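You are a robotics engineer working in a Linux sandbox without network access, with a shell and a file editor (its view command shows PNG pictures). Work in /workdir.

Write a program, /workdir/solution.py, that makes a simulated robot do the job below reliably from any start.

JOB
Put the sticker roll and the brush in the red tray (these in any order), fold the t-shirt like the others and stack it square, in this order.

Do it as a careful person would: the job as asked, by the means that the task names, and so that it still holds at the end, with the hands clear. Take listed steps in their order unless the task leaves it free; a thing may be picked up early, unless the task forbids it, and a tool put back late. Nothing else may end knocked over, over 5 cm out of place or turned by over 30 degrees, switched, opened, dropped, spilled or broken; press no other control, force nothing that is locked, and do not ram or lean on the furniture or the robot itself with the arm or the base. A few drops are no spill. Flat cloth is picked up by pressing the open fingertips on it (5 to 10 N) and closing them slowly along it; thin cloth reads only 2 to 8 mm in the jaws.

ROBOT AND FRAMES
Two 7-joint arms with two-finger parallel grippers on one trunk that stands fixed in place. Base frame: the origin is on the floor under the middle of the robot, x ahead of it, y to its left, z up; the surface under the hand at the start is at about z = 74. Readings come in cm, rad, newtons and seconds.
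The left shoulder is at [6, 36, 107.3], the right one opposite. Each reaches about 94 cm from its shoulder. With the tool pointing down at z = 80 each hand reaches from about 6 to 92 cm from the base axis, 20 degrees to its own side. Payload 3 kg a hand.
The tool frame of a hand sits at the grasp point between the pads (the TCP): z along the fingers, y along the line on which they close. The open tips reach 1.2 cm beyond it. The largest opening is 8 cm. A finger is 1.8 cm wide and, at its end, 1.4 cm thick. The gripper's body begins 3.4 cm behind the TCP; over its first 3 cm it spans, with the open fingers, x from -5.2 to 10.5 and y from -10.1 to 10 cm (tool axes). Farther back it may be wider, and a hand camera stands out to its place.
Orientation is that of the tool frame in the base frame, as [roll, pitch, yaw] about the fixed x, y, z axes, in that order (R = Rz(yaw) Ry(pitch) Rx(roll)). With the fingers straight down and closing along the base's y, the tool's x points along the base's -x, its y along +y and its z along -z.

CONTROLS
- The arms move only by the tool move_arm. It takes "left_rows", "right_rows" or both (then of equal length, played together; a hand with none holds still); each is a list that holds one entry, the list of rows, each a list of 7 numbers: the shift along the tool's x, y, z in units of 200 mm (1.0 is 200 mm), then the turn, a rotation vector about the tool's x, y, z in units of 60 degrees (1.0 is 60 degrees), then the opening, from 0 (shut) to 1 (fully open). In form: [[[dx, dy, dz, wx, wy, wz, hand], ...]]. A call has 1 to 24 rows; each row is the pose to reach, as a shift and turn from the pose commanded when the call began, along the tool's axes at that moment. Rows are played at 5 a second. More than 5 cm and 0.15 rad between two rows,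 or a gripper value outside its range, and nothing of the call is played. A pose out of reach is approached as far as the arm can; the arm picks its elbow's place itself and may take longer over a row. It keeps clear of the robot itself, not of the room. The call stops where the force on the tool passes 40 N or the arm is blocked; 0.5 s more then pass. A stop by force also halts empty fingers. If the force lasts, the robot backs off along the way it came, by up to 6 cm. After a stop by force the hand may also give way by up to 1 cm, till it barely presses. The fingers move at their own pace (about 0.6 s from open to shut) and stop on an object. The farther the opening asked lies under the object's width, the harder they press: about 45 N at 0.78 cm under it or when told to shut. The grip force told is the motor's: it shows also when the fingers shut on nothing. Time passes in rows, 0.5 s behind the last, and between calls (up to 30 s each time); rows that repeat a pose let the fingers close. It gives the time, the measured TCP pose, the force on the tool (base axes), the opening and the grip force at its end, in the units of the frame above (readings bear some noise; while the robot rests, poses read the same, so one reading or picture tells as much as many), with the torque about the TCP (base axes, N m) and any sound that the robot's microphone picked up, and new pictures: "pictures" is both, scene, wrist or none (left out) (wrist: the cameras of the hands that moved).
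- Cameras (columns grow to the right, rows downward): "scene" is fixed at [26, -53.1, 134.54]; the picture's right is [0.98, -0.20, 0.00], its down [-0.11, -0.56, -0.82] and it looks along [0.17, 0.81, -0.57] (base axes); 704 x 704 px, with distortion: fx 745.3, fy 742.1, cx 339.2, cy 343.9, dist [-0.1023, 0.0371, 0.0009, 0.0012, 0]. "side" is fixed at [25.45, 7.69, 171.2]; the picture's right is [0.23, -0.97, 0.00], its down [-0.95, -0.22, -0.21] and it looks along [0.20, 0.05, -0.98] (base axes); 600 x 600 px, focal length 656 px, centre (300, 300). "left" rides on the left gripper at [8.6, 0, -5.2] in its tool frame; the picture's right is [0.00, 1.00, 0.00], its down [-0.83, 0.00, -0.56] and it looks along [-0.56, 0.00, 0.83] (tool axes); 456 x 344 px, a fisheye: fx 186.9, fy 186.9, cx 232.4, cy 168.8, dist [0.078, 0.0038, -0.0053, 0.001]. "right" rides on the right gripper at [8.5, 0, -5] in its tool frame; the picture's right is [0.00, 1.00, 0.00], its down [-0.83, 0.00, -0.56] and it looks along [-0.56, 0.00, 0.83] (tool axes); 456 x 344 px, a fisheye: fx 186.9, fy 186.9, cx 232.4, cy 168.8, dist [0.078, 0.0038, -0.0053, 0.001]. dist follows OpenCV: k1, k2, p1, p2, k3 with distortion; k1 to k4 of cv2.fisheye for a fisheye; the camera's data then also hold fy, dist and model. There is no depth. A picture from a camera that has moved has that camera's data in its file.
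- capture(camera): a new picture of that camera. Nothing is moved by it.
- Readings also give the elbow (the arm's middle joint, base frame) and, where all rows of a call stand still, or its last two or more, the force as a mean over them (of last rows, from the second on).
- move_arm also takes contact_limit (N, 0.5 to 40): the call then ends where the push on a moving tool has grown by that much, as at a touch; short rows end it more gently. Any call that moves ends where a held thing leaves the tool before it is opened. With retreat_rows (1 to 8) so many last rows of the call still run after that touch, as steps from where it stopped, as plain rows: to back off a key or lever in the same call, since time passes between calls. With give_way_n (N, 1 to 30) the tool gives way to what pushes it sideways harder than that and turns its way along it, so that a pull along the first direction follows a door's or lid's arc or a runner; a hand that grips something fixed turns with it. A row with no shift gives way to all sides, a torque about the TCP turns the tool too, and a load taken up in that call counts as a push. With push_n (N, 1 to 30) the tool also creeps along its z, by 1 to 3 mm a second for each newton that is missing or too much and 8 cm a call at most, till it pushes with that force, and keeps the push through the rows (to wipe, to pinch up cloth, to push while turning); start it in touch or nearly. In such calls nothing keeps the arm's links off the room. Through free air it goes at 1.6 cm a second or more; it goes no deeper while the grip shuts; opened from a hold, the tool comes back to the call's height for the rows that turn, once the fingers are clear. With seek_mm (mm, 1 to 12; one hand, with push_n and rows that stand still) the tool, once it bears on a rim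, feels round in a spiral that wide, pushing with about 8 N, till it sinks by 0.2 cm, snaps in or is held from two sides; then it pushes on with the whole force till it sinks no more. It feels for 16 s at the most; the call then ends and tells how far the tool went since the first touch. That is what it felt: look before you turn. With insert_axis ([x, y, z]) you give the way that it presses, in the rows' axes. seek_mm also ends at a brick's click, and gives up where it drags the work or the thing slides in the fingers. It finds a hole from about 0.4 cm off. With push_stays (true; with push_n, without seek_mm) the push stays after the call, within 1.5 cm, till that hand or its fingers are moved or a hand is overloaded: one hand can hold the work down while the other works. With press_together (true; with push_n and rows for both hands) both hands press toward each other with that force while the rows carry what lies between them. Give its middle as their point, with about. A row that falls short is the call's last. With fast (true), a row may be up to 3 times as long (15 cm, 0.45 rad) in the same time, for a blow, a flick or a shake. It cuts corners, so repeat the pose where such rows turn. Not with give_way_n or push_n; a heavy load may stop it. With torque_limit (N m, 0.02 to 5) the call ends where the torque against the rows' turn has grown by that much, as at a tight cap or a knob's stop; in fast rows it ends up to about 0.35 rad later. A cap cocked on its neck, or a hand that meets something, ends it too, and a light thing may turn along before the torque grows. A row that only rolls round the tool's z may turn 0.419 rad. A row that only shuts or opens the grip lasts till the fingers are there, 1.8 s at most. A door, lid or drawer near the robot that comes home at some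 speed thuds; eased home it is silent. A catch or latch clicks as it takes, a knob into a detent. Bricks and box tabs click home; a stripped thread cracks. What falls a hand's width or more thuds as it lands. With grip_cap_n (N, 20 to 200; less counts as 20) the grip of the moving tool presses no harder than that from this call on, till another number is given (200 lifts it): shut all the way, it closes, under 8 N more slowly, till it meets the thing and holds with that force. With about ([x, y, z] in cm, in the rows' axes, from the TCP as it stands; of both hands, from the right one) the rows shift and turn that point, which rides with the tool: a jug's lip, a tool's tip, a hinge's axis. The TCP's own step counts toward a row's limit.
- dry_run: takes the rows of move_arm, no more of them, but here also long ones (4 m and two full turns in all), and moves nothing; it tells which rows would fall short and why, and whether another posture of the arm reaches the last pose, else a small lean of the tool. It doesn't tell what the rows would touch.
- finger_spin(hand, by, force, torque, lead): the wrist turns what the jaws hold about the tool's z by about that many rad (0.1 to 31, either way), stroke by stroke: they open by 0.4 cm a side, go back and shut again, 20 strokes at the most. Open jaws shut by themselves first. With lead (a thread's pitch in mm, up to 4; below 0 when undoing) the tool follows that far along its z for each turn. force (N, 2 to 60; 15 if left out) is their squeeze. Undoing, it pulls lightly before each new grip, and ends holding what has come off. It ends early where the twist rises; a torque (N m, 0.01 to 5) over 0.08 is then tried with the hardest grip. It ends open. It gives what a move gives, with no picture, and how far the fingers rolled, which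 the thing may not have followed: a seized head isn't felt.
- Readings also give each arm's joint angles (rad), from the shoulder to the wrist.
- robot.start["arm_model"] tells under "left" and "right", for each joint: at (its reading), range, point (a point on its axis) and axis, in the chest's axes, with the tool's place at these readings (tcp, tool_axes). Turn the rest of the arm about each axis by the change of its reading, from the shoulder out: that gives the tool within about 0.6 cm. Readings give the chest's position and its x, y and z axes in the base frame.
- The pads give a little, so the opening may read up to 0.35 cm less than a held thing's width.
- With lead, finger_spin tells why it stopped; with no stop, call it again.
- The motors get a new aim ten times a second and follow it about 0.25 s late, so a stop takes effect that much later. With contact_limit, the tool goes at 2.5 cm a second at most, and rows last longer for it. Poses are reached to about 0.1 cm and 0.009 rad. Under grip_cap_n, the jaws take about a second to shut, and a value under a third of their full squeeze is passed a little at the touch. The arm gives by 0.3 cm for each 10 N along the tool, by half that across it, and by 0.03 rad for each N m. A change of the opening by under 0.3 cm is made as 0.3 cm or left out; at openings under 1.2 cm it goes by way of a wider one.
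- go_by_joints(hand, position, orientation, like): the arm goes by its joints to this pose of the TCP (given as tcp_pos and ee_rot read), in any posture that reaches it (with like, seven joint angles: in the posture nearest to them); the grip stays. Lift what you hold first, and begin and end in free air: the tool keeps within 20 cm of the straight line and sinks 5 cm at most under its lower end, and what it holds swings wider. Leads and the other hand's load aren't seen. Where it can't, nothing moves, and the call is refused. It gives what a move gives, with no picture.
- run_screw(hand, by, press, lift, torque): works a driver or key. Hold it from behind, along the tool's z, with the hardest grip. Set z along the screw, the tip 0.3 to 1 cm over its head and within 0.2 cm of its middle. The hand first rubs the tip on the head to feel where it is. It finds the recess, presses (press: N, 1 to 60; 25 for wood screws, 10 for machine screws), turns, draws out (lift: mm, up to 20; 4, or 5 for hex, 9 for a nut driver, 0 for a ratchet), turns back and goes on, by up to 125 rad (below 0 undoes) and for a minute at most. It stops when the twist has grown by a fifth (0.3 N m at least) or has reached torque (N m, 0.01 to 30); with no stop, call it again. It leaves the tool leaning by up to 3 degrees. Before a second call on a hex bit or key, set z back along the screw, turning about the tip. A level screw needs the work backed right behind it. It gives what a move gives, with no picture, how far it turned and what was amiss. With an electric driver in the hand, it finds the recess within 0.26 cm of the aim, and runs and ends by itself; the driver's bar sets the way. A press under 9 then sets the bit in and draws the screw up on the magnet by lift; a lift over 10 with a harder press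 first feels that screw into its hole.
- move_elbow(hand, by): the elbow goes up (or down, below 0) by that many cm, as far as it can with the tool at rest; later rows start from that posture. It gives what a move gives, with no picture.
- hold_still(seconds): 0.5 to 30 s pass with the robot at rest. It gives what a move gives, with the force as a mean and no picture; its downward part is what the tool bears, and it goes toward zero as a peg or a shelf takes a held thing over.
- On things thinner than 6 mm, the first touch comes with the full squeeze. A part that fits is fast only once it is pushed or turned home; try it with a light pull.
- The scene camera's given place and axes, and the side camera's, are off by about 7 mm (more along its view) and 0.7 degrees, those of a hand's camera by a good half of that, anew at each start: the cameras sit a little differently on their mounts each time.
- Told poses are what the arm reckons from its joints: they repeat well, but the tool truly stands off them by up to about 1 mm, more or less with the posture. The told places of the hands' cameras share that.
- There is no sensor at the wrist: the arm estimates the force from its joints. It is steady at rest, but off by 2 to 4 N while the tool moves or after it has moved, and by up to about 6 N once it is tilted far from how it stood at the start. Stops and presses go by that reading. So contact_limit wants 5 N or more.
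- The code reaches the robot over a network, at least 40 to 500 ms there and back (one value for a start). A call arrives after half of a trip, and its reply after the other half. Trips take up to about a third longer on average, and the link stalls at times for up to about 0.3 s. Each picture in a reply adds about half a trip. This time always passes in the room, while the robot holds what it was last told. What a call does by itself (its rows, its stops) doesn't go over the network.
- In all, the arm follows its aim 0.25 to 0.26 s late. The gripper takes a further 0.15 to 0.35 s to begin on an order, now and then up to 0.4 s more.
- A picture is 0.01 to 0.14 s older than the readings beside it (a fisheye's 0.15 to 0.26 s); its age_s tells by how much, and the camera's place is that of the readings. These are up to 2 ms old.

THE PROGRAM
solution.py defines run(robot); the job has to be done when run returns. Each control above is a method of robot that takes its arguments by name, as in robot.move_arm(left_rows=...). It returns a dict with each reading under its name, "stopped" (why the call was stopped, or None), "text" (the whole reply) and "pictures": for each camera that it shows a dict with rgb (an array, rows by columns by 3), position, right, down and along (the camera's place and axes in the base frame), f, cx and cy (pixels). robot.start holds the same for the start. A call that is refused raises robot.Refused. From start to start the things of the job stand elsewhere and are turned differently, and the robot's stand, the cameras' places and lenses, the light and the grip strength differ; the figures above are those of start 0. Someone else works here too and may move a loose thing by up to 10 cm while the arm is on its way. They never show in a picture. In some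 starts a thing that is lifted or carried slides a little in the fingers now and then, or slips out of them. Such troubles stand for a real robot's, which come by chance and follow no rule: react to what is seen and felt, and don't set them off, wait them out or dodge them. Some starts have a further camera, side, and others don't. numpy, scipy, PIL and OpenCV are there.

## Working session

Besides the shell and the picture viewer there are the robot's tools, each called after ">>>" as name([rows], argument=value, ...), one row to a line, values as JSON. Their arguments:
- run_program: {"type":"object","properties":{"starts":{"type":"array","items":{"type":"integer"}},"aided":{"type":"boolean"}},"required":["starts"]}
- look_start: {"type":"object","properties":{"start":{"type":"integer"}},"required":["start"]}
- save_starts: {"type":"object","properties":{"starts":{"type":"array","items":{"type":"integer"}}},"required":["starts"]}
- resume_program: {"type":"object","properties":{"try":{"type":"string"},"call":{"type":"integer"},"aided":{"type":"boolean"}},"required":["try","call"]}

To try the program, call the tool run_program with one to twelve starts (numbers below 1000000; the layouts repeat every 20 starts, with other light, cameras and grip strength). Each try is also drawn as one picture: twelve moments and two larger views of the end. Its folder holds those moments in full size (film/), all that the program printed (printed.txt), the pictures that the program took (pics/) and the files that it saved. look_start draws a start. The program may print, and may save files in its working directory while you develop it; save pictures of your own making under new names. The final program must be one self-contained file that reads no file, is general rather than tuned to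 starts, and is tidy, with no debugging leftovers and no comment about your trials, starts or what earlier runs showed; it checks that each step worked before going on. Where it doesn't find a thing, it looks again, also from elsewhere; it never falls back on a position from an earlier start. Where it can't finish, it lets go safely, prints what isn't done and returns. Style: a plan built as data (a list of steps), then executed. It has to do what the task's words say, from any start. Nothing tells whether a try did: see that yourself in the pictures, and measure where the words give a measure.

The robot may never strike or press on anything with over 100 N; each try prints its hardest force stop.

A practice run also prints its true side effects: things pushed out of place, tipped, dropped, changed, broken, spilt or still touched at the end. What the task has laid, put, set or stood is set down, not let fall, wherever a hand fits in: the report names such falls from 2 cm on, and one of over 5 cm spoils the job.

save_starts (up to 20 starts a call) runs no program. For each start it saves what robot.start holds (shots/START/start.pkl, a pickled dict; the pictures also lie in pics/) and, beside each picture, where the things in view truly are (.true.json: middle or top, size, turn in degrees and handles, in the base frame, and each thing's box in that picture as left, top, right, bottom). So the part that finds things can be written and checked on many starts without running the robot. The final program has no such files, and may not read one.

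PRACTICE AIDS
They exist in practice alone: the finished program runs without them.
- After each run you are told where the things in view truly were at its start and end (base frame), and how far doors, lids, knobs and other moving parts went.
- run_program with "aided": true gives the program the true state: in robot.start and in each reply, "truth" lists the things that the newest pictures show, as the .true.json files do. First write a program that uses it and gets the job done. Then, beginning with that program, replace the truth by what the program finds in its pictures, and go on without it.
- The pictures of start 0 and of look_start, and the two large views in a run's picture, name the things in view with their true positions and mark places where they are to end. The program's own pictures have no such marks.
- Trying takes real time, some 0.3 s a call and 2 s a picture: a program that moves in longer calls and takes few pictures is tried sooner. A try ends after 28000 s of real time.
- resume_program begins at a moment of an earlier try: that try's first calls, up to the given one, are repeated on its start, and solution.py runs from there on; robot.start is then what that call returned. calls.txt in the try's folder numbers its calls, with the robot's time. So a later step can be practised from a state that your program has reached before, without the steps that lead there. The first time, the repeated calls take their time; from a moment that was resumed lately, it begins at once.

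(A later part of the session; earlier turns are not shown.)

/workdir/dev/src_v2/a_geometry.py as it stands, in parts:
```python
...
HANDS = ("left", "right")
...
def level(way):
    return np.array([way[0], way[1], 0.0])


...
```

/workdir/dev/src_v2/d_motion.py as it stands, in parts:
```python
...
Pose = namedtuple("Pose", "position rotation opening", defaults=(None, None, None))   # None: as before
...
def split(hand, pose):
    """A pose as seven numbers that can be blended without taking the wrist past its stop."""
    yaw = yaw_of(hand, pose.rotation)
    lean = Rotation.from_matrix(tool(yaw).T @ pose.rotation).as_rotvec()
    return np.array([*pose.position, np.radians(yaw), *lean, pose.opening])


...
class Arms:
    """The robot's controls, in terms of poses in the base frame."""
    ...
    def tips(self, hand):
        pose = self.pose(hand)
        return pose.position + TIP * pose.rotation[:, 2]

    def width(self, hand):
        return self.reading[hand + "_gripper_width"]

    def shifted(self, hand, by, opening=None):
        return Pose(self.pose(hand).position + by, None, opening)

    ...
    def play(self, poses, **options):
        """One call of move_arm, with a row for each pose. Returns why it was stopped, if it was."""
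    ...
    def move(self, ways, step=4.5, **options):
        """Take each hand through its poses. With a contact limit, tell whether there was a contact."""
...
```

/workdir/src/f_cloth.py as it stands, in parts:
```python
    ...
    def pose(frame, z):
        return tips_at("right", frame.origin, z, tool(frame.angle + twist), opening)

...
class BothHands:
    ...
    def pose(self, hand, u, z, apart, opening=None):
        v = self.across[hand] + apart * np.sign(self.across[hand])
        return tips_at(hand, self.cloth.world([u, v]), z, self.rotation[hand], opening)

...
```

```bash
cd /workdir && sed -n 860,1251p solution.py
```

```text
class BothHands:
    """Two hands side by side at the corners of the near end of a piece of cloth, closing along its length."""

    def __init__(self, arms, cloth, inset):
        self.arms, self.cloth = arms, cloth
        self.across = {"left": cloth.size[1] / 2 - inset, "right": inset - cloth.size[1] / 2}
        self.rotation = {"left": tool(cloth.angle - 90), "right": tool(cloth.angle + 90)}

    def pose(self, hand, u, z, apart, opening=None):
        v = self.across[hand] + apart * np.sign(self.across[hand])
        return tips_at(hand, self.cloth.world([u, v]), z, self.rotation[hand], opening)

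    def pinch(self, thickness, opening, depth, tilt):
        """Take the edge at u = 0. The hands turn while they are still well apart."""
        self.arms.travel({hand: self.pose(hand, 10, CLEAR + 4, 11, opening) for hand in HANDS})
        pinch(self.arms, {hand: Pinch(self.cloth.world([0, self.across[hand]]), -self.cloth.axes[0],
                                      self.rotation[hand], opening, depth, tilt) for hand in HANDS}, thickness)

    def ways(self, path):
        """The ways that take the edge through (u, height) points, holding it taut."""
        return {hand: [self.pose(hand, u, TABLE + height, TAUT * min(1, height / 8 + (k > 0)))
                       for k, (u, height) in enumerate(path)] for hand in HANDS}

    def let_go(self, opening):
        let_go(self.arms, {hand: (self.cloth.axes[0], TABLE + 5.4 * LAYER) for hand in HANDS}, opening)


# ---------------------------------------------------------------- folding

def centre(cloth):
    return Frame(cloth.world([cloth.size[0] / 2, 0]), cloth.angle, cloth.size)


def see_shirt(job):
    """Measure the shirt from above, or else from higher up. Returns the print, if that shows."""
    near = centre(job.shirt).origin
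    z, height = (CLOTH, 118) if job.shirt.size[0] > 0.7 * job.flat[0] else (TABLE + 1.0, 110)
    for shift, rise in (((0, 0), 0), ((-6, -8), 6), ((-6, 8), 6)):
        picture = job.arms.look("right", near + shift, height + rise, left=PARK["left"])
        outline = find_cloth(picture, near, z, job.pile)
        if outline is not None:
            chest = find_print(picture, outline, z)
            job.outline, job.shirt = outline, cloth_frame(outline, (chest or job.shirt).angle)
            return chest
    raise Failed("the shirt is not to be seen")


def fold_line(job, side):
    """How far from the shirt's axis a side is folded, so that both folds leave the pile's width. The left is first."""
    wanted = np.clip(job.pile.size[1] + 1.0 if job.pile else 0, 0.56 * job.flat[1], 0.58 * job.flat[1])
    kept = (job.flat[1] + wanted) / 2 + 0.4 if side == LEFT else wanted + 0.3
    return kept - job.shirt.size[1] / 2


def side_grips(job, side):
    """Where each hand takes what still lies beyond the fold line: a place on the shirt and the edge's slant."""
    points, line, grips = job.shirt.local(job.outline) * [1, side], fold_line(job, side), {}
    hem = points[abs(points[:, 0] - 2.6) < 1, 1].max(initial=0)
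    if hem > line + 4.5:
        grips["left"] = np.array([2.6, hem]), 0.0
    cuff = find_cuff(points, max(line + 4.5, job.shirt.size[1] / 2 + 2))
    if cuff is not None:
        grips["right"] = cuff[0] + (0.6 if side == LEFT else 0.7) * (cuff[1] - cuff[0]), heading(cuff[1] - cuff[0])
    return grips


def side_is_in(job, side):
    see_shirt(job)
    return not side_grips(job, side)


def fold_side(job, side):
    """Fold one side in: the left hand takes the hem's corner and the right hand the cuff."""
    arms, body, grips = job.arms, job.shirt, side_grips(job, side)
    short = -32 - body.world([0, -body.size[1] / 2])[1]    # the left hand has to reach the right side later
    drag = np.clip(short - 2, 2, 10) if side == LEFT and short > 0.5 and len(grips) == 2 else 0.0
    under = {"left": 0.0, "right": 0.9 if side == RIGHT else 0.0}    # the second sleeve lands on the first
    pitch = {"left": 10 if side == RIGHT and body.origin[0] < 28 else 0, "right": 0}    # to clear the trunk

    def place(u, v):
        return body.world([u, side * v])

    def outward(slant):
        return unit(body.angle + side * (slant + 90))

    def rotation(hand, slant):
        return tool(body.angle + side * slant, pitch[hand])

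    pinch(arms, {hand: Pinch(place(*edge), outward(slant), rotation(hand, slant), 3.0, 3.3, 0)
                 for hand, (edge, slant) in grips.items()})
    ways = {}
    for hand, (_, slant) in grips.items():
        u, v = body.local(arms.tips(hand)) * [1, side]
        line = fold_line(job, side) + 1.1 * (hand == "right")    # a sleeve pulls the shoulder in
        path = [(v + k * (drag + 1), min(3.6, 7 * k), 0) for k in (0.25, 0.5, 0.75, 1.0) if drag]
        for angle in range(60 if drag else 15, 181, 15):
            across, up = (v - line) * unit(angle)
            path.append((drag + line + across, 0.85 * up + (1.4 + under[hand]) * angle / 180, angle / 180))
        ways[hand] = [tips_at(hand, place(u, at), CLOTH + height, rotation(hand, slant * (1 - 2 * done)))
                      for at, height, done in path]
    carry_cloth(arms, ways)
    job.shirt = Frame(place(0, drag), body.angle, body.size)
    let_go(arms, {hand: (-outward(-slant), TABLE + 3 * LAYER + under[hand])
                  for hand, (_, slant) in grips.items()}, 3.2)


def hem_distance(strip, by):
    """From the right shoulder to the hem's corner, were the strip slid away by so much."""
    return distance(strip.world([by, 2 - strip.size[1] / 2]), SHOULDER["right"])


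def hem_is_in_reach(job):
    see_shirt(job)
    return hem_distance(job.shirt, 0) > NEAR - 0.4


def slide_away(job):
    """Slide the strip away from the robot by its collar."""
    strip = job.shirt
    by = np.interp(NEAR + 1.0, [hem_distance(strip, by) for by in range(15)], range(15))
    slide(job.arms, [Frame(strip.world([strip.size[0] - 3.4 + u, 0]), strip.angle) for u in (0, by)], CLOTH, 4.0)


def far_end(picture, strip):
    """Where the middle of the strip's collar end lies while its hem is held up, in the strip's frame."""
    view = TopView(picture, CLOTH + 0.3, 60)
    u, v = strip.local(view.xy[opened(view.teal())]).T
    lying = (abs(v) < 8) & (u < strip.size[0] + 2)
    if lying.sum() < 500:
        raise Failed("the shirt's other end is not to be seen")
    end = u[lying].max()
    across = v[(abs(v) < 15) & (u > end - 10) & (u < end - 5)]
    return end, np.clip(np.percentile(across, [2, 98]).mean(), -2, 2)


def is_halved(job):
    see_shirt(job)
    return job.shirt.size[0] < 0.62 * job.flat[0]


def fold_in_half(job):
    """Lift the hem, which draws the collar nearer, see where the collar lies and lay the hem on it."""
    arms, strip, hands = job.arms, job.shirt, BothHands(job.arms, job.shirt, 3.2)
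    length, width = strip.size
    if length < 0.9 * job.flat[0] or not 0.48 < width / job.flat[1] < 0.7:
        raise Failed(f"the shirt is no smooth strip: it measures {length:.0f} by {width:.0f} cm")
    hands.pinch(0.7, 4.2, 3.4, 6)
    carry_cloth(arms, hands.ways([(3.2, 3.3), (0, 0.55 * length), (0, 0.55 * length)]))
    end, aside = far_end(arms.picture("right"), strip)
    fold, radius = end - length / 2, length / 2 - 3.2
    hands.cloth = Frame(strip.world([0, aside]), strip.angle)
    arc = [(fold + radius * ahead, 2.0 * angle / 90 + 0.9 * radius * up ** 1.3)
           for angle in (15, 30, 45, 60, 70, 80, 86, 90) for up, ahead in [abs(unit(angle))]]
    arms.move(hands.ways([(fold - 4, 0.95 * radius), *arc]), step=3.0)
    job.shirt = Frame(strip.world([fold, aside]), strip.angle, (length / 2, width))
    hands.let_go(3.6)


def is_face_up(job):
    return see_shirt(job) is not None


def turn_over(job):
    """Take the folded shirt by its fold and roll it over, away from the robot: it lands face up."""
    folded, hands = job.shirt, BothHands(job.arms, job.shirt, 2.4)
    back = -6.0    # drawn back first, it stays within reach
    end = back + 2 * folded.size[0] - ROLL_OVER + 1
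    hands.pinch(0.9, 4.5, 3.6, 5)
    carry_cloth(job.arms, hands.ways([(3.0, 3.0), (back + 2, 0.75 * ROLL_OVER), (back, ROLL_OVER),
                                      (end - 0.9 * ROLL_OVER - 2, ROLL_OVER), (end, 1.9)]))
    job.shirt = Frame(folded.world([end + STUB, 0]), folded.angle + 180, folded.size)
    hands.let_go(4.0)


# ---------------------------------------------------------------- stacking

def see_pile(job):
    """Measure the pile from straight above."""
    lookouts = [job.shirt.origin * [0, 1] + beside for beside in PILE_SEARCH]
    pile = job.pile
    for _ in range(len(lookouts) + 2):
        if pile is None and not lookouts:
            break
        above = pile.origin if pile else lookouts.pop(0)
        pile = find_pile(job.arms.look("right", above, 110, left=PARK["left"]), centre(job.shirt).origin)
        if pile and distance(pile.origin, above) < 3:
            job.pile = pile
            return
    raise Failed("the pile is not to be seen")


def pressed_spot(folded):
    """Where the fingers press on a folded shirt to slide it."""
    return Frame(folded.world([folded.size[0] / 2 - 3, 0]), folded.angle)


def slide_folded(job, places):
    """Slide the folded shirt on the table, its fold going through these places and ending up like the pile's."""
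    angle, size = nearest(job.pile.angle, job.shirt.angle), job.shirt.size
    way = [job.shirt] + [Frame(place, angle, size) for place in places]
    slide(job.arms, [pressed_spot(folded) for folded in way], TABLE + 1.3, OPEN)
    job.shirt = way[-1]


def is_turned_round(job):
    see_shirt(job)
    return abs(nearest(job.shirt.angle - job.pile.angle, 0)) < 12


def turn_round(job):
    """Turn the folded shirt about its middle, where it has room, till its collar points like those on the pile."""
    slide_folded(job, [centre(job.shirt).origin - job.pile.axes[0] * job.shirt.size[0] / 2])


def behind_pile(job, aside=0.0):
    return job.pile.world([job.pile.size[0] / 2 + GAP, aside])


def is_lined_up(job):
    see_shirt(job)
    if job.pile.outside(job.outline).min() > 3.2:    # the pile can be measured only while nothing touches it
        see_pile(job)
    askew = abs(nearest(job.shirt.angle - job.pile.angle, 0))
    return askew < 4 and distance(job.shirt.origin, behind_pile(job)) < 1.5


def line_up(job):
    """Slide the folded shirt round the pile's corner till it lies behind the pile, its fold toward it."""
    far = distance(job.shirt.origin, behind_pile(job)) > 23
    slide_folded(job, [behind_pile(job, 23)] * far + [behind_pile(job)])


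def see_stack(job):
    """The picture of the pile from above, and the outline of all cloth there."""
    picture = job.arms.look("right", job.pile.origin, 108, left=PARK["left"])
    outline = find_cloth(picture, job.pile.origin, PILE + 1.2)
    if outline is None:
        raise Failed("the pile is not to be seen")
    return picture, outline


def is_stacked(job):
    """No cloth is left where the folded shirt lay, and none hangs far off the pile."""
    picture, outline = see_stack(job)
    view = TopView(picture, TABLE + 1.0)
    left_behind = view.sample(view.teal(), job.shirt.world(grid(range(2, 10), range(-6, 7)))).mean()
    return left_behind < 0.3 and job.pile.outside(outline).max() < 6


def stack(job):
    """Take the folded shirt by its fold and draw it straight onto the pile."""
    arms, pile = job.arms, job.pile
    if see_shirt(job) is None or job.shirt.size[0] > 0.62 * job.flat[0]:
        raise Failed("the folded shirt does not lie by itself, face up")
    folded = job.shirt
    grip = Pinch(folded.world([0, ASIDE]), -folded.axes[0], tool(folded.angle + 90), 4.5, 3.4, 5)
    pinch(arms, {"right": grip}, 0.9, push=8)
    start, edge = pile.local(arms.tips("right"))[0], pile.size[0] / 2
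    path = ((start - 0.5, TABLE + 3.5), (edge + 4, PILE + 3), (edge - 3.5, PILE + 3),
            (edge - 6.5, PILE + DRAW), (STUB - edge - 0.3, PILE + DRAW))
    carry_cloth(arms, {"right": [tips_at("right", pile.world([u, ASIDE]), z, tool(pile.angle + 90)) for u, z in path]})
    let_go(arms, {"right": (-pile.axes[0], PILE + 5 * LAYER)}, 4.5)


def spread(arms, jaws, side):
    """Press both fingers on the top of the pile; one holds the cloth while the other draws it to that side."""
    def pose(z, apart=0.0):
        return tips_at("right", jaws.world([0, side * apart / 2]), z, tool(jaws.angle), OPEN - PULL + apart)

    arms.reach({"right": pose(PILE + 5.5)})
    arms.reach({"right": pose(PILE + 1.9)}, step=1.2)
    arms.play({"right": [arms.pose("right")] * 6}, push_n=4)
    z = arms.tips("right")[2]
    arms.play({"right": [pose(z, min(apart, PULL)) for apart in np.linspace(0, 1.3 * PULL, 10)]}, push_n=4)
    arms.move({"right": arms.shifted("right", 4.5 * UP)}, step=2.0)


def smooth(job):
    """Draw the pleats that carrying has left out toward the sides."""
    for u, v, slant in SPREADS:
        for side in (RIGHT, LEFT):
            spread(job.arms, Frame(job.pile.world([u, side * v]), job.pile.angle + side * slant), side)


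def is_smooth(job):
    return creased_area(*see_stack(job), PILE + 1.2) < 24


def is_square(job):
    """The shirt lies face up and keeps to the pile's edges, with its collar in the middle of the stack."""
    pile, (picture, outline) = job.pile, see_stack(job)
    chest = find_print(picture, outline, PILE + 1.2)
    if chest is None:
        raise Failed("the shirt's print does not show")
    u, v = pile.local(outline).T
    now = pile.local(chest.world([COLLAR, 0]))[1]
    wanted = (v[u > 2].max() + v[u > 2].min() - now) / 2    # off the middle only to cover a lower half that shows
    job.collar = now, wanted
    return abs(now - wanted) < 1.4 and pile.outside(outline).max() < 2.8


def square_up(job):
    """Press on the shirt near the side that its collar has to go to, and turn it about the middle of its fold."""
    pile, (now, wanted) = job.pile, job.collar
    side, fold = np.sign(wanted - now), pile.world([-pile.size[0] / 2, 0])
    turns = [Frame(fold, pile.angle + heading([pile.size[0], v])) for v in (now, wanted + SLACK * side)]
    slide(job.arms, [Frame(shirt.world([14.2, 7 * side]), shirt.angle + 90) for shirt in turns], PILE + 1.6, OPEN, 5)
# ---------------------------------------------------------------- the plan

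# Places and turns from which the hand cameras look: (x, y), z and yaw.
SURVEY = [{"left": ((58, 20), 120, 0), "right": ((52, -48), 118, 0)},
          {"left": ((44, 12), 108, -100), "right": ((46, -36), 112, 120)},
          {"left": ((40, 20), 104, 0), "right": ((57, -20), 120, 0)}]
# The same for a search beside the shirt, the places being in the shirt's frame.
SEARCH = [((22, 40), 114, 0), ((16, 48), 106, -60), ((34, 34), 108, 0), ((30, 50), 108, 0), ((14, 22), 108, 0)]
PILE_SEARCH = [(46, -36), (46, -50), (60, -42)]
PARK = {"left": tips_at("left", (50, 21), TABLE + 23, tool(-30), OPEN),
        "right": tips_at("right", (46, -38), TABLE + 26, tool(0), OPEN)}


def clear_hands(job):
    job.arms.travel(PARK)


def give_up(arms):
    """Lower whatever the hands hold till it rests, let go and lift the hands."""
    for hand in HANDS:
        try:
            arms.move({hand: [Pose()] * 4})    # fingers that have just lost their hold shut meanwhile
            if arms.opening[hand] == 0 and arms.width(hand) > HELD:
                down = arms.shifted(hand, UP * min(0, GRASP - arms.tips(hand)[2]))
                arms.move({hand: down}, step=0.5, contact_limit=6)
                arms.move({hand: [Pose(opening=min(OPEN, arms.width(hand) + 2))] * 5})
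            arms.move({hand: arms.shifted(hand, UP * max(0, CLEAR - arms.tips(hand)[2]))})
            arms.raise_elbow(hand)
        except (Failed, arms.robot.Refused) as trouble:
            print(f"The {hand} hand could not be freed: {trouble}")
    try:
        arms.part()
    except (Failed, arms.robot.Refused) as trouble:
        print(f"The hands could not be parted: {trouble}")


# A step acts till its check passes, so many times at most. A step without a check verifies itself.
# If a step that is not vital stays unfinished, the plan goes on.
Step = namedtuple("Step", "name action check arguments tries vital", defaults=(None, (), 3, True))
PLAN = [
    Step("look over the table", survey),
    Step("put the brush in the tray", put_in_tray, lies_in_tray, ("brush",), tries=7),
    Step("put the sticker roll in the tray", put_in_tray, lies_in_tray, ("roll",), tries=7),
    Step("fold the left side in", fold_side, side_is_in, (LEFT,)),
    Step("fold the right side in", fold_side, side_is_in, (RIGHT,)),
    Step("bring the hem within reach", slide_away, hem_is_in_reach, vital=False),
    Step("fold the shirt in half", fold_in_half, is_halved),
    Step("turn it face up", turn_over, is_face_up),
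    Step("measure the pile", see_pile),
    Step("turn the shirt like the pile", turn_round, is_turned_round, vital=False),
    Step("line it up behind the pile", line_up, is_lined_up, vital=False),
    Step("draw it onto the pile", stack, is_stacked),
    Step("spread it out", smooth, tries=2, vital=False),
    Step("square it on the pile", square_up, is_square, tries=2, vital=False),
    Step("smooth what is still creased", smooth, is_smooth, tries=2, vital=False),
    Step("clear the hands", clear_hands),
]


def carry_out(job, step):
    """Tell whether the step got done."""
    for attempt in range(step.tries + 1):
        try:
            if step.check and step.check(job, *step.arguments):
                return True
            if attempt < step.tries:
                step.action(job, *step.arguments)
                if not step.check:
                    return True
        except Exception as trouble:    # a refusal or a senseless picture also spoils only this try
            print(f"Trying to {step.name}: {trouble}")
            give_up(job.arms)
    return False


def run(robot):
    job, undone = Job(robot), []
    for index, step in enumerate(PLAN):
        if not carry_out(job, step):
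            undone += PLAN[index:] if step.vital else [step]
            if step.vital:
                give_up(job.arms)
                break
    print("Not done: " + "; ".join(step.name for step in undone) if undone else "Done")
```

```bash
cd /workdir && for s in 326 327 332; do echo == $s; cat runs/048_start$s/printed.txt; grep -n -i -E "stop|force" runs/048_start$s/calls.txt | head -30; done; ls runs/048_start326; head -5 runs/048_start326/calls.txt
```

```text
== 326
Done
== 327
Trying to put the brush in the tray: the brush is not in the fingers
Trying to put the brush in the tray: the arm was stopped (stopped in row 5 (left hand): the force on the tool passed its limit at 40 N (the readings are from after the stop); the commanded pose is now the measured one)
Trying to put the brush in the tray: the arm was stopped (stopped in row 8 (left hand): the held thing left the tool; the commanded pose is now the measured one)
Trying to put the brush in the tray: the arm was stopped (stopped in row 8 (left hand): the held thing left the tool; the commanded pose is now the measured one)
Done
== 332
Trying to fold the shirt in half: the fingers take up no cloth
Done
calls.txt
film
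film.png
pics
printed.txt
solution.py
1 3.0 s move_arm
2 3.3 s capture
3 3.6 s capture
4 7.9 s move_arm
5 8.2 s capture
```

```bash
cd /workdir && cat dev/log.py; echo ------; cat dev/hook.py; echo ------; cat dev/rb.sh; echo -----; cat dev/resume.py; echo ----; cat build.sh; echo ----; cat dev/trial.py; ls src
```

```text
import sys,pickle,glob,numpy as np
run,hands,t0,t1=sys.argv[1],sys.argv[2],float(sys.argv[3]),float(sys.argv[4])
for n,r in pickle.load(open('/workdir/runs/%s/log.pickle'%run,'rb')):
    if t0<=r['time_s']<=t1:
        o='%-11s %5.1f'%(n,r['time_s'])
        for h in [h for h in ('left','right') if h[0] in hands]:
            o+=' | %s y%d w%.1f F%s e%s'%(np.round(r[h+'_tcp_pos'],1).tolist(),np.degrees(r[h+'_ee_rot'][2])%360-180,r[h+'_gripper_width'],np.round(r[h+'_contact_force']).astype(int).tolist(),np.round(r[h+'_elbow']).astype(int).tolist())
            if 'j' in hands: o+=str(np.round(r[h+'_joint angles'],1).tolist())
        print(o.replace(', ',','),(r['stopped'] or '')[11:60])
------

# ---- development hooks
import pickle, inspect
_log = []
_picture, _play, _count = Arms.picture, Arms.play, [0]
def _pic(self, hand):
    reply = self.robot.capture(camera=hand); p = remounted(reply["pictures"][hand], self.mount[hand]); names = [f.function for f in inspect.stack()[1:8]]
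    tag = next((n for n in names if n not in ("look", "see_stack", "see_shirt", "<listcomp>")), "x")
    p["truth"] = reply.get("truth")
    _count[0] += 1; pickle.dump(p, open("p%02d_%s.pkl" % (_count[0], tag), "wb")); return p
def _pl(self, poses, **options):
    r = _play(self, poses, **options)
    miss = max(np.linalg.norm(self.pose(h).position - w[-1].position) for h, w in poses.items())
    if (r and "contact_limit" not in options) or (miss > 1.0 + 2 * (inspect.stack()[2].function == "travel") and not r and "push_n" not in options):
        print("SHORT", self.reading["time_s"], r, inspect.stack()[2].function, [(h[0], self.pose(h).position.round().tolist(), w[-1].position.round().tolist()) for h, w in poses.items()])
    _log.append((inspect.stack()[2].function, {k: v for k, v in self.reading.items() if k not in ("pictures", "text")})); pickle.dump(_log, open("log.pickle", "wb"))
    if "contact_limit" in options and r and self.tips(list(poses)[0])[2] > 75.5: print("touch %.1f" % self.tips(list(poses)[0])[2], end="; ")
    return r
Arms.picture, Arms.play = _pic, _pl
_elbow = Arms.raise_elbow
def _el(self, hand):
    e = self.reading[hand + "_elbow"]; _elbow(self, hand)
    if e != self.reading[hand + "_elbow"]: _log.append(("elbow " + hand, {k: v for k, v in self.reading.items() if k != "pictures"}))
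Arms.raise_elbow = _el
def _survey(job):
    survey(job); globals().update(VAR.get(which(job), {})); print(*VAR.get(which(job), {}).values(), end="; ")
PLAN[0] = PLAN[0]._replace(action=_survey)

def side_view(job):
    arms, pile = job.arms, job.pile
    rotation = tool(pile.angle - 90, -35) if pile.angle > 0 else tool(-88, -35)
    arms.travel({"right": Pose(np.array([*pile.world([2, 28]), 88]) - rotation @ CAMERA, rotation, OPEN)})
    arms.picture("right")
PLAN.insert(-1, Step("side view", side_view, ()))


def _wrap(step):
    def check(job, *a):
        r = step.check(job, *a)
        if step.check in (is_halved, is_face_up, is_lined_up, hem_is_in_reach) and r:
            print(step.check.__name__[-5:], round(job.shirt.angle), job.shirt.size.round(1), end="; ")
        if step.check is is_stacked and r:
            pts = job.pile.local(_last[0]); chest = find_print(_last[1], _last[0], PILE + 1.2)
            creased_area(_last[1], _last[0], PILE + 1.2)
        return r
    return step._replace(check=check) if step.check else step
_last, _ss = [None, None], see_stack
def see_stack(job):
    r = _ss(job); _last[:] = r[::-1]; return r
PLAN[:] = map(_wrap, PLAN)
_cc = carry_cloth
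def carry_cloth(arms, ways):
    _cc(arms, ways); print("/".join("%.2f" % arms.width(h) for h in ways), end=" ")

_ca = creased_area
def creased_area(*a):
    r = _ca(*a); print("cr %.0f" % r, end=" "); return r
def _square(job):
    r = is_square(job); pts = job.pile.local(_last[0])
    print("[c%.1f m%.1f" % job.collar, (pts.max(0) - job.pile.size / 2).round(1), (-pts.min(0) - job.pile.size / 2).round(1), "cr%.0f]" % _ca(_last[1], _last[0], PILE + 1.2), end=" "); return r
PLAN[:] = [s._replace(check=_square) if s.action is square_up else s for s in PLAN]
------
cd /workdir; ./build.sh dev/sigs.py dev/var.py dev/hook.py dev/states.py dev/resume.py dev/trial.py; python3 -c "import solution"
-----

def run(robot):
    job = Job(robot)
    name, mount, pile, shirt = STATES[min(STATES, key=lambda t: abs(t - robot.start["time_s"]))]
    job.arms.mount = {h: np.array(m) for h, m in mount.items()}
    job.flat, job.pile, job.shirt = np.array([50.3, 36.4]), pile and Frame(*pile), Frame(*shirt)
    job.front = 20
    trial(job, int(name.split("start")[1]))
----
#!/bin/bash
cd /workdir; cat src/[a-g]_*.py "$@" > solution.py
----

RAISE = 1.1
_lg = let_go
def let_go(arms, strokes, opening):
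    strokes = dict(strokes); way, z = strokes["right"]; strokes["right"] = way, z + RAISE
    _lg(arms, strokes, opening)
def trial(job, start):
    job.pile = Frame((50, -70), 0, (23.2, 20.8))
    side_is_in(job, RIGHT); fold_side(job, RIGHT); side_is_in(job, RIGHT)
    u, v = Frame(job.shirt.origin, 0).local(job.outline).T
    print("RAISE", RAISE, [round(float(np.ptp(v[abs(u - a) < 0.5])), 1) for a in (2, 15, 28, u.max() - 12, u.max() - 4.5)])
a_geometry.py
b_vision.py
c_cloth_vision.py
d_motion.py
e_tray.py
f_cloth.py
g_plan.py
```

```bash
cd /workdir && for s in 326 332; do echo == $s; awk '{printf "%s:%s:%s ", $1,$2,substr($4,1,4)} END{print ""}' runs/048_start$s/calls.txt; ls runs/048_start$s/pics | grep png | tr '\n' ' '; done; echo; awk '{printf "%s:%s:%s ", $1,$2,substr($4,1,4)} END{print ""}' runs/048_start327/calls.txt | cut -c1-1800; ls runs/048_start327/pics | grep png | tr '\n' ' '
```

```text
== 326
1:3.0:move 2:3.3:capt 3:3.6:capt 4:7.9:move 5:8.2:capt 6:8.5:capt 7:12.8:move 8:13.1:capt 9:13.4:capt 10:18.3:move 11:19.8:move 12:20.1:capt 13:22.9:move 14:23.1:capt 15:26.8:move 16:27.1:capt 17:30.7:move 18:33.3:move 19:36.2:move 20:39.7:move 21:43.9:move 22:46.2:move 23:47.6:move 24:49.8:move 25:50.0:capt 26:52.0:move 27:52.2:capt 28:54.1:move 29:54.3:capt 30:57.0:move 31:57.2:capt 32:60.8:move 33:61.1:capt 34:64.7:move 35:67.2:move 36:70.0:move 37:73.3:move 38:77.5:move 39:79.8:move 40:81.1:move 41:84.7:move 42:84.9:capt 43:86.8:move 44:87.0:capt 45:90.2:move 46:90.5:capt 47:94.5:move 48:96.0:move 49:97.8:move 50:100.9:move 51:102.1:move 52:105.6:move 53:107.0:move 54:110.2:move 55:111.9:move 56:114.8:move 57:115.1:capt 58:116.8:move 59:117.1:capt 60:121.4:move 61:122.9:move 62:124.6:move 63:126.3:move 64:129.4:move 65:130.5:move 66:133.7:move 67:135.1:move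 68:138.3:move 69:140.2:move 70:143.0:move 71:143.3:capt 72:145.1:move 73:145.3:capt 74:148.7:move 75:150.1:move 76:152.5:move 77:155.0:move 78:156.2:move 79:159.2:move 80:159.4:capt 81:161.2:move 82:161.5:capt 83:166.6:move 84:169.1:move 85:170.8:move 86:172.5:move 87:174.1:move 88:175.7:move 89:177.2:move 90:179.0:move 91:181.0:move 92:182.9:move 93:184.5:move 94:186.2:move 95:189.9:move 96:191.2:move 97:193.9:move 98:194.2:capt 99:198.9:move 100:200.4:move 101:203.6:move 102:205.3:move 103:209.5:move 104:209.8:capt 105:211.5:move 106:211.8:capt 107:216.9:move 108:219.4:move 109:221.0:move 110:222.7:move 111:225.9:move 112:227.0:move 113:231.9:move 114:233.3:move 115:236.5:move 116:239.0:move 117:243.9:move 118:244.2:capt 119:247.6:move 120:247.9:capt 121:251.2:move 122:251.5:capt 123:257.2:move 124:259.7:move 125:261.1:move 126:262.4:move 127:264.8:move 128:269.6:move 129:271.4:move 130:272.6:move 131:274.9:move 132:275.2:capt 133:276.9:move 134:277.1:capt 135:280.5:move 136:280.7:capt 137:284.3:move 138:285.6:move 139:287.9:move 140:293.5:move 141:296.0:move 142:297.2:move 143:300.0:move 144:300.2:capt 145:303.4:move 146:303.7:capt 147:305.3:move 148:305.5:capt 149:308.9:move 150:309.1:capt 151:314.0:move 152:315.6:move 153:317.3:move 154:320.6:move 155:321.8:move 156:324.7:move 157:326.8:move 158:329.8:move 159:334.1:move 160:334.4:capt 161:337.1:move 162:338.4:move 163:340.4:move 164:343.2:move 165:344.5:move 166:346.8:move 167:348.4:move 168:350.3:move 169:353.1:move 170:354.5:move 171:356.0:move 172:357.5:move 173:359.5:move 174:362.3:move 175:363.6:move 176:364.8:move 177:366.1:move 178:368.1:move 179:370.8:move 180:372.1:move 181:374.3:move 182:374.7:capt 183:379.2:move 184:380.6:move 185:382.9:move 186:385.5:move 187:386.7:move 188:391.2:move 189:391.4:capt 190:393.2:move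 191:393.4:capt 192:395.8:move 
000_left.png 000_right.png 000_scene.png 000_side.png 002_left.png 003_right.png 006_left.png 007_right.png 009_left.png 011_right.png 015_left.png 017_left.png 020_left.png 032_left.png 035_left.png 037_left.png 040_left.png 042_left.png 055_left.png 057_left.png 060_right.png 074_right.png 077_right.png 092_right.png 094_right.png 102_right.png 105_right.png 124_right.png 131_right.png 133_right.png 147_right.png 150_right.png 152_right.png 164_right.png 166_right.png 168_right.png 177_right.png 180_right.png 182_right.png 184_right.png 195_right.png 219_right.png 227_right.png 229_right.png == 332
1:2.4:move 2:2.5:capt 3:2.7:capt 4:6.8:move 5:7.0:capt 6:7.2:capt 7:11.3:move 8:11.4:capt 9:11.6:capt 10:16.8:move 11:18.5:move 12:18.6:capt 13:21.0:move 14:21.2:capt 15:26.5:move 16:26.6:capt 17:30.0:move 18:32.5:move 19:36.1:move 20:40.4:move 21:44.5:move 22:46.7:move 23:48.0:move 24:50.0:move 25:50.1:capt 26:51.9:move 27:52.0:capt 28:53.7:move 29:53.8:capt 30:56.1:move 31:56.2:capt 32:59.7:move 33:59.8:capt 34:63.3:move 35:65.7:move 36:69.2:move 37:72.2:move 38:76.3:move 39:78.5:move 40:79.8:move 41:83.2:move 42:83.3:capt 43:85.0:move 44:85.1:capt 45:88.2:move 46:88.3:capt 47:92.0:move 48:93.5:move 49:95.1:move 50:98.0:move 51:99.0:move 52:102.6:move 53:108.2:move 54:111.3:move 55:112.9:move 56:115.8:move 57:115.9:capt 58:117.5:move 59:117.7:capt 60:122.2:move 61:123.7:move 62:125.3:move 63:128.4:move 64:129.2:move 65:132.1:move 66:133.3:move 67:136.6:move 68:138.2:move 69:141.0:move 70:141.1:capt 71:142.7:move 72:142.8:capt 73:145.8:move 74:147.1:move 75:149.3:move 76:151.8:move 77:152.8:move 78:155.9:move 79:156.0:capt 80:158.1:move 81:158.2:capt 82:162.7:move 83:165.1:move 84:166.6:move 85:168.2:move 86:169.9:move 87:171.5:move 88:173.1:move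 89:174.7:move 90:175.8:move 91:177.4:move 92:178.9:move 93:180.5:move 94:183.1:move 95:185.1:move 96:186.5:move 97:187.8:move 98:189.2:move 99:190.4:move 100:191.9:move 101:195.9:move 102:196.1:capt 103:201.0:move 104:203.2:move 105:204.8:move 106:206.5:move 107:209.7:move 108:210.7:move 109:213.3:move 110:213.5:capt 111:217.9:move 112:223.6:move 113:226.6:move 114:228.3:move 115:232.4:move 116:232.6:capt 117:234.2:move 118:234.3:capt 119:239.2:move 120:241.5:move 121:242.9:move 122:244.6:move 123:247.4:move 124:248.3:move 125:252.9:move 126:254.2:move 127:257.2:move 128:258.9:move 129:262.9:move 130:263.0:capt 131:266.8:move 132:267.0:capt 133:270.6:move 134:270.8:capt 135:276.0:move 136:278.2:move 137:279.3:move 138:280.6:move 139:282.8:move 140:287.6:move 141:289.1:move 142:290.1:move 143:292.4:move 144:292.6:capt 145:294.2:move 146:294.3:capt 147:298.4:move 148:298.5:capt 149:302.5:move 150:303.8:move 151:306.0:move 152:311.5:move 153:313.9:move 154:315.1:move 155:317.3:move 156:317.5:capt 157:320.1:move 158:320.2:capt 159:321.7:move 160:321.8:capt 161:324.6:move 162:324.7:capt 163:329.3:move 164:330.8:move 165:332.4:move 166:335.4:move 167:336.4:move 168:339.3:move 169:340.7:move 170:343.8:move 171:347.8:move 172:348.0:capt 173:350.3:move 174:351.8:move 175:353.6:move 176:356.2:move 177:357.5:move 178:359.7:move 179:361.2:move 180:363.0:move 181:365.6:move 182:366.9:move 183:368.4:move 184:369.9:move 185:371.7:move 186:374.3:move 187:375.6:move 188:376.6:move 189:377.9:move 190:379.7:move 191:382.3:move 192:383.6:move 193:385.6:move 194:385.7:capt 195:387.4:move 196:387.5:capt 197:390.1:move 
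000_left.png 000_right.png 000_scene.png 000_side.png 002_left.png 003_right.png 006_left.png 007_right.png 009_left.png 010_right.png 014_left.png 016_left.png 019_left.png 031_left.png 034_left.png 036_left.png 038_left.png 041_left.png 053_left.png 056_left.png 058_right.png 073_right.png 075_right.png 089_right.png 091_right.png 100_right.png 102_right.png 127_right.png 136_right.png 144_right.png 146_right.png 160_right.png 162_right.png 164_right.png 175_right.png 178_right.png 180_right.png 189_right.png 191_right.png 193_right.png 195_right.png 207_right.png 230_right.png 233_right.png 
1:2.8:move 2:2.9:capt 3:3.1:capt 4:7.1:move 5:7.2:capt 6:7.4:capt 7:11.4:move 8:11.5:capt 9:11.7:capt 10:16.4:move 11:17.6:move 12:17.7:capt 13:20.5:move 14:20.6:capt 15:24.6:move 16:24.7:capt 17:28.1:move 18:30.5:move 19:33.5:move 20:34.9:move 21:36.3:move 22:37.7:move 23:38.5:move 24:41.9:move 25:41.9:capt 26:44.8:move 27:44.8:capt 28:47.0:move 29:47.1:capt 30:50.1:move 31:54.3:move 32:55.9:move 33:57.3:move 34:58.5:move 35:59.9:move 36:60.7:move 37:63.1:move 38:63.2:capt 39:66.3:move 40:66.4:capt 41:69.5:move 42:73.7:move 43:76.7:move 44:77.8:move 45:80.0:move 46:80.1:capt 47:81.7:move 48:81.8:capt 49:85.0:move 50:85.1:capt 51:88.5:move 52:91.0:move 53:93.8:move 54:96.0:move 55:97.4:move 56:98.6:move 57:100.0:move 58:100.8:move 59:103.5:move 60:103.6:capt 61:106.0:move 62:106.1:capt 63:107.7:move 64:107.7:capt 65:111.1:move 66:111.2:capt 67:114.6:move 68:117.0:move 69:119.6:move 70:121.5:move 71:122.9:move 72:124.1:move 73:125.5:move 74:126.3:move 75:128.8:move 76:128.8:capt 77:131.4:move 78:131.5:capt 79:135.2:move 80:135.3:capt 81:138.6:move 82:141.0:move 83:144.6:move 84:147.3:move 85:151.2:move 86:153.4:move 87:154.6:move 88:156.6:move 89:156.6:capt 90:158.4:move 91:158.5:capt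 92:160.1:move 93:160.2:capt 94:162.6:move 95:162.7:capt 96:166.3:move 97:166.4:capt 98:169.8:move 99:172.2:move 100:175.0:move 101:178.2:move 102:182.3:move 103:184.5:move 104:185.7:move 105:189.1:move 106:189.2:capt 107:190.8:move 108:190.9:capt 109:194.0:move 110:194.1:capt 111:197.7:move 112:198.8:move 113:200.2:move 114:201.8:move 115:204.8:move 116:205.8:move 117:208.6:move 118:209.6:move 119:212.8:move 120:214.5:move 121:216.9:move 122:217.0:capt 123:218.6:move 124:218.7:capt 125:222.9:move 126:224.2:move 127:225.7:move 128:227.3:move 129:230.1:move 130:231.0:move 131:235.2:move 132:2
000_left.png 000_right.png 000_scene.png 000_side.png 002_left.png 003_right.png 006_left.png 007_right.png 009_left.png 010_right.png 014_left.png 016_left.png 019_left.png 031_left.png 033_left.png 036_left.png 047_left.png 050_left.png 058_left.png 060_left.png 063_left.png 076_left.png 078_left.png 080_left.png 083_left.png 095_left.png 098_left.png 100_left.png 112_left.png 114_left.png 116_left.png 118_left.png 121_left.png 132_left.png 134_left.png 136_right.png 150_right.png 152_right.png 166_right.png 168_right.png 176_right.png 178_right.png 187_right.png 194_right.png 196_right.png 210_right.png 212_right.png 214_right.png 225_right.png 228_right.png 230_right.png 239_right.png 241_right.png 243_right.png 245_right.png 256_right.png 280_right.png 282_right.png 
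```

```bash
cd /workdir && cat > dev/probe.py <<'EOF'

def show(arms, tag):
    r = arms.reading
    print(tag, r["time_s"], r["stopped"])
    for h in HANDS:
        print("   ", h, np.round(arms.tips(h), 2), np.round(np.degrees(r[h + "_ee_rot"]), 1), "w", r[h + "_gripper_width"], "F", r[h + "_contact_force"], "T", r[h + "_wrist_torque"], "e", r[h + "_elbow"], r[h + "_joint angles"])

def run(robot):
    arms = Arms(robot)
    arms.opening = {h: 4.2 for h in HANDS}
    show(arms, "start")
    arms.play({hand: [arms.pose(hand)] * 5 for hand in HANDS}, push_n=7)
    show(arms, "pushed")
    count = int(np.ceil(4 + 1.1 * 4.2))
    closing = {}
    for hand in HANDS:
        position, rotation, opening = arms.pose(hand)
        outward = rotation[:2, 1] / np.linalg.norm(rotation[:2, 1]); outward = outward * -np.sign(outward[0])
        closing[hand] = [Pose(position - level(outward) * opening / 2 * min(1, k / count), rotation, opening * max(0, 1 - (k + 1) / count)) for k in range(count + 2)]
    arms.play(closing, push_n=7, pictures="both")
    show(arms, "closed")
    print(arms.reading["text"][:600])
EOF
./build.sh dev/probe.py; python3 -c "import solution"
```

```text
(no output)
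```

>>> resume_program(try="048_start326", call=85)

```text
start 326: the program ran to its end; ended at 175 s after 2 calls; force stops 1, the hardest at 40 N; side effects: merch tee is still touched; picture: runs/049_start326/film.png
truly, at the start (base frame, cm): sticker roll middle [53.6, 15.4, 75.5], turned 80.0 degrees; red tray top [38.0, 28.0, 74.4], turned 90.0 degrees; brush middle [62.7, 35.1, 75.2], turned -139.0 degrees; teal t-shirt middle [55.9, -8.0, 74.2], its own corners (two of the hem, then the upper outer ends) [[29.9, -26.2, 74.2], [29.9, 10.2, 74.3], [68.6, 19.5, 74.3], [68.6, -35.4, 74.3]], the middle of its top edge [78.3, -8.0, 74.2], 100% lying open; red tray middle [38.0, 28.0, 75.5], turned -90.0 degrees; box lid middle [86.0, 44.0, 84.2], turned -86.0 degrees; shoe box middle [86.0, 44.0, 79.8], turned -86.0 degrees; folded teal t-shirt middle [44.1, -44.3, 77.1], turned -89.0 degrees; folded teal t-shirt middle [45.0, -43.9, 75.0], turned -91.0 degrees
truly, at the end (base frame, cm): sticker roll middle [38.2, 32.2, 75.9], turned 60.0 degrees; red tray top [38.0, 28.0, 74.4], turned 90.0 degrees; brush middle [37.9, 24.9, 75.6], turned -180.0 degrees; teal t-shirt middle [56.6, -8.1, 74.6], its own corners (two of the hem, then the upper outer ends) [[32.3, -10.6, 75.7], [31.7, -4.4, 76.0], [68.7, -13.6, 74.7], [68.3, -2.6, 77.2]], the middle of its top edge [79.0, -8.1, 74.2], 53% lying open; red tray middle [38.0, 28.0, 75.5], turned -90.0 degrees; folded teal t-shirt middle [45.0, -43.9, 75.0], turned -91.0 degrees; folded teal t-shirt middle [44.1, -44.3, 77.1], turned -89.0 degrees
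start 170.8 None
    left [32.73 -0.67 75.  ] [174.3   0.2  89.5] w 4.18 F [-0.3, -0.6, 1.1] T [0.01, 0.07, 0.3] e [16.6, 18.39, 132.7] [1.082, 0.428, -0.138, 2.539, -0.187, 0.119, -0.436]
    right [ 32.58 -14.96  75.  ] [-174.    -0.2  -90.7] w 4.14 F [-0.6, 0.8, -1.4] T [-0.1, -0.05, 0.08] e [18.2, -22.99, 134.71] [1.012, 0.335, -0.433, 2.854, -0.628, -0.126, -0.323]
pushed 172.5 None
    left [32.74 -0.66 74.33] [1.745e+02 1.000e-01 8.940e+01] w 4.14 F [-0.9, 1.0, 8.5] T [0.16, 0.09, 0.02] e [17.01, 17.98, 132.21] [1.073, 0.449, -0.131, 2.532, -0.185, 0.108, -0.442]
    right [ 32.64 -14.94  74.36] [-174.2   -0.2  -90.7] w 4.14 F [-1.0, -0.9, 6.1] T [-0.29, 0.02, 0.26] e [18.7, -22.49, 134.19] [0.997, 0.363, -0.419, 2.843, -0.628, -0.143, -0.323]
closed 174.2 stopped in row 4 (right hand): the force on the tool passed its limit at 40 N (the readings are from after the stop); the commanded pose is now the measured one
    left [33.05 -0.72 74.35] [1.741e+02 1.000e-01 8.940e+01] w 2.29 F [-0.9, -1.3, 0.9] T [0.09, 0.0, 0.01] e [17.02, 17.9, 132.11] [1.08, 0.452, -0.141, 2.525, -0.19, 0.106, -0.436]
    right [ 32.9  -14.95  74.32] [-174.     0.   -90.8] w 2.26 F [-0.3, 0.4, 2.4] T [-0.15, 0.02, 0.04] e [18.79, -22.28, 134.0] [1.0, 0.37, -0.424, 2.84, -0.627, -0.15, -0.323]
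time_s: 174.2
left_tcp_pos: [32.93, -0.72, 75.54]
left_ee_rot: [3.038, 0.002, 1.56]
left_contact_force: [-0.9, -1.3, 0.9]
left_wrist_torque: [0.09, 0.0, 0.01]
left_gripper_width: 2.29
left_gripper_force: 0.1
left_joint angles: [1.08, 0.452, -0.141, 2.525, -0.19, 0.106, -0.436]
left_elbow: [17.02, 17.9, 132.11]
right_tcp_pos: [32.77, -14.95, 75.51]
right_ee_rot: [-3.037, 0.0, -1.585]
right_contact_force: [-0.3, 0.4, 2.4]
right_wrist_torque: [-0.15, 0.02, 0.04]
right_gripper_width: 2.26
right_gripper_force: 0.5
right_joint angles: [1.0, 0.37, -0.424, 2.84, -0.627, -0.15, -0.323]
right_elbow: [18
```

>>> resume_program(try="048_start332", call=84)

```text
start 332: the program ran to its end; ended at 170 s after 2 calls; force stops 1, the hardest at 40 N; side effects: merch tee is still touched; picture: runs/050_start332/film.png
truly, at the start (base frame, cm): sticker roll middle [51.2, 10.7, 75.5], turned 172.0 degrees; red tray top [33.0, 13.0, 74.4], turned 90.0 degrees; brush middle [46.0, 20.5, 75.2], turned -118.0 degrees; teal t-shirt middle [50.9, -23.0, 74.2], its own corners (two of the hem, then the upper outer ends) [[24.9, -41.2, 74.2], [24.9, -4.8, 74.3], [63.6, 4.5, 74.3], [63.6, -50.5, 74.3]], the middle of its top edge [73.3, -23.0, 74.2], 100% lying open; box lid middle [81.0, 29.0, 84.2], turned -86.0 degrees; shoe box middle [81.0, 29.0, 79.8], turned -86.0 degrees; red tray middle [33.0, 13.0, 75.5], turned -90.0 degrees
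truly, at the end (base frame, cm): sticker roll middle [32.9, 9.9, 75.9], turned 151.0 degrees; red tray top [33.0, 13.0, 74.4], turned 90.0 degrees; brush middle [32.7, 15.9, 75.6], turned 1.0 degrees; teal t-shirt middle [60.7, -15.3, 74.6], its own corners (two of the hem, then the upper outer ends) [[35.9, -18.5, 76.1], [35.9, -12.2, 75.8], [72.8, -21.1, 75.1], [72.7, -9.8, 75.8]], the middle of its top edge [82.9, -15.6, 74.2], 53% lying open; red tray middle [33.0, 13.0, 75.5], turned -90.0 degrees
start 166.6 None
    left [37.08 -7.85 75.01] [174.2   0.   89.8] w 4.2 F [-0.8, -1.5, -0.3] T [0.22, -0.06, 0.02] e [17.99, 15.81, 130.01] [1.07, 0.55, -0.103, 2.264, -0.112, 0.276, -0.485]
    right [ 37.02 -22.25  75.04] [-1.741e+02 -1.000e-01 -9.010e+01] w 4.2 F [0.1, 2.1, 0.0] T [-0.19, -0.05, 0.08] e [21.31, -27.02, 134.68] [0.689, 0.326, -0.344, 2.878, -0.456, -0.157, -0.747]
pushed 168.2 None
    left [37.06 -7.87 74.35] [174.5   0.   89.8] w 4.2 F [-3.0, -0.2, 7.2] T [0.2, 0.1, -0.17] e [18.4, 15.5, 129.51] [1.059, 0.567, -0.093, 2.255, -0.106, 0.269, -0.49]
    right [ 37.13 -22.28  74.37] [-1.744e+02 -1.000e-01 -9.010e+01] w 4.18 F [0.9, -1.9, 7.1] T [-0.12, 0.45, 0.2] e [22.01, -26.7, 134.2] [0.668, 0.356, -0.328, 2.864, -0.461, -0.171, -0.745]
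closed 169.9 stopped in row 4 (right hand): the force on the tool passed its limit at 40 N (the readings are from after the stop); the commanded pose is now the measured one
    left [37.16 -7.96 74.29] [1.743e+02 1.000e-01 8.970e+01] w 2.66 F [-1.2, -0.5, 1.8] T [-0.01, 0.05, 0.0] e [18.4, 15.5, 129.51] [1.061, 0.569, -0.096, 2.253, -0.112, 0.265, -0.487]
    right [ 37.27 -22.24  74.32] [-1.742e+02 -1.000e-01 -9.010e+01] w 2.29 F [-0.5, 1.7, 2.0] T [-0.07, 0.0, 0.1] e [22.09, -26.61, 134.09] [0.674, 0.361, -0.332, 2.862, -0.459, -0.175, -0.745]
time_s: 169.9
left_tcp_pos: [37.04, -7.96, 75.48]
left_ee_rot: [3.042, 0.002, 1.565]
left_contact_force: [-1.2, -0.5, 1.8]
left_wrist_torque: [-0.01, 0.05, 0.0]
left_gripper_width: 2.66
left_gripper_force: 0.0
left_joint angles: [1.061, 0.569, -0.096, 2.253, -0.112, 0.265, -0.487]
left_elbow: [18.4, 15.5, 129.51]
right_tcp_pos: [37.15, -22.24, 75.51]
right_ee_rot: [-3.041, -0.002, -1.572]
right_contact_force: [-0.5, 1.7, 2.0]
right_wrist_torque: [-0.07, 0.0, 0.1]
right_gripper_width: 2.29
right_gripper_force: 0.4
right_joint angles: [0.674, 0.361, -0.332, 2.862, -0.459, -0.175, -0.745]
right_e
```

```bash
cd /workdir && cat > dev/probe.py <<'EOF'

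def show(arms, tag):
    r = arms.reading
    print(tag, r["time_s"], (r["stopped"] or "")[11:40], *[(h[0], np.round(arms.tips(h), 2).tolist(), r[h + "_gripper_width"], r[h + "_contact_force"]) for h in HANDS])

def run(robot):
    arms = Arms(robot)
    arms.opening = {h: 4.2 for h in HANDS}
    for attempt in range(4):
        arms.play({hand: [arms.pose(hand)] * 5 for hand in HANDS}, push_n=7)
        show(arms, "pushed")
        count = int(np.ceil(4 + 1.1 * max(arms.opening.values())))
        closing = {}
        for hand in HANDS:
            position, rotation, opening = arms.pose(hand)
            outward = rotation[:2, 1] / np.linalg.norm(rotation[:2, 1]); outward = outward * -np.sign(outward[0])
            closing[hand] = [Pose(position - level(outward) * opening / 2 * min(1, k / count), rotation, opening * max(0, 1 - (k + 1) / count)) for k in range(count + 2)]
        stopped = arms.play(closing, push_n=7, pictures="both" if attempt == 0 else "none")
        show(arms, "closed")
        if not stopped: break
        arms.opening = {h: arms.width(h) for h in HANDS}
    arms.move({h: arms.shifted(h, [3, 0, 4]) for h in HANDS}, step=3.0, pictures="both")
    show(arms, "lifted")
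EOF
./build.sh dev/probe.py; python3 -c "import solution"; ls runs/049_start326/pics runs/050_start332/pics; python3 - <<'EOF'
import cv2,glob,numpy as np
rows=[]
for r in ('049_start326','050_start332'):
    fs=sorted(glob.glob('/workdir/runs/%s/pics/*.png'%r))
    last=fs[-1].split('/')[-1][:3]
    ims=[cv2.imread(f) for f in fs if f.split('/')[-1].startswith(last)]
    rows.append(np.hstack([cv2.resize(i,(int(i.shape[1]*420/i.shape[0]),420)) for i in ims]))
w=max(r.shape[1] for r in rows)
cv2.imwrite('/workdir/v/a.jpg',np.vstack([np.pad(r,((0,0),(0,w-r.shape[1]),(0,0))) for r in rows]))
EOF
```

```text
runs/049_start326/pics:
112_left.json
112_left.png
112_right.json
112_right.png
112_scene.json
112_scene.png

runs/050_start332/pics:
109_left.json
109_left.png
109_right.json
109_right.png
109_scene.json
109_scene.png
```

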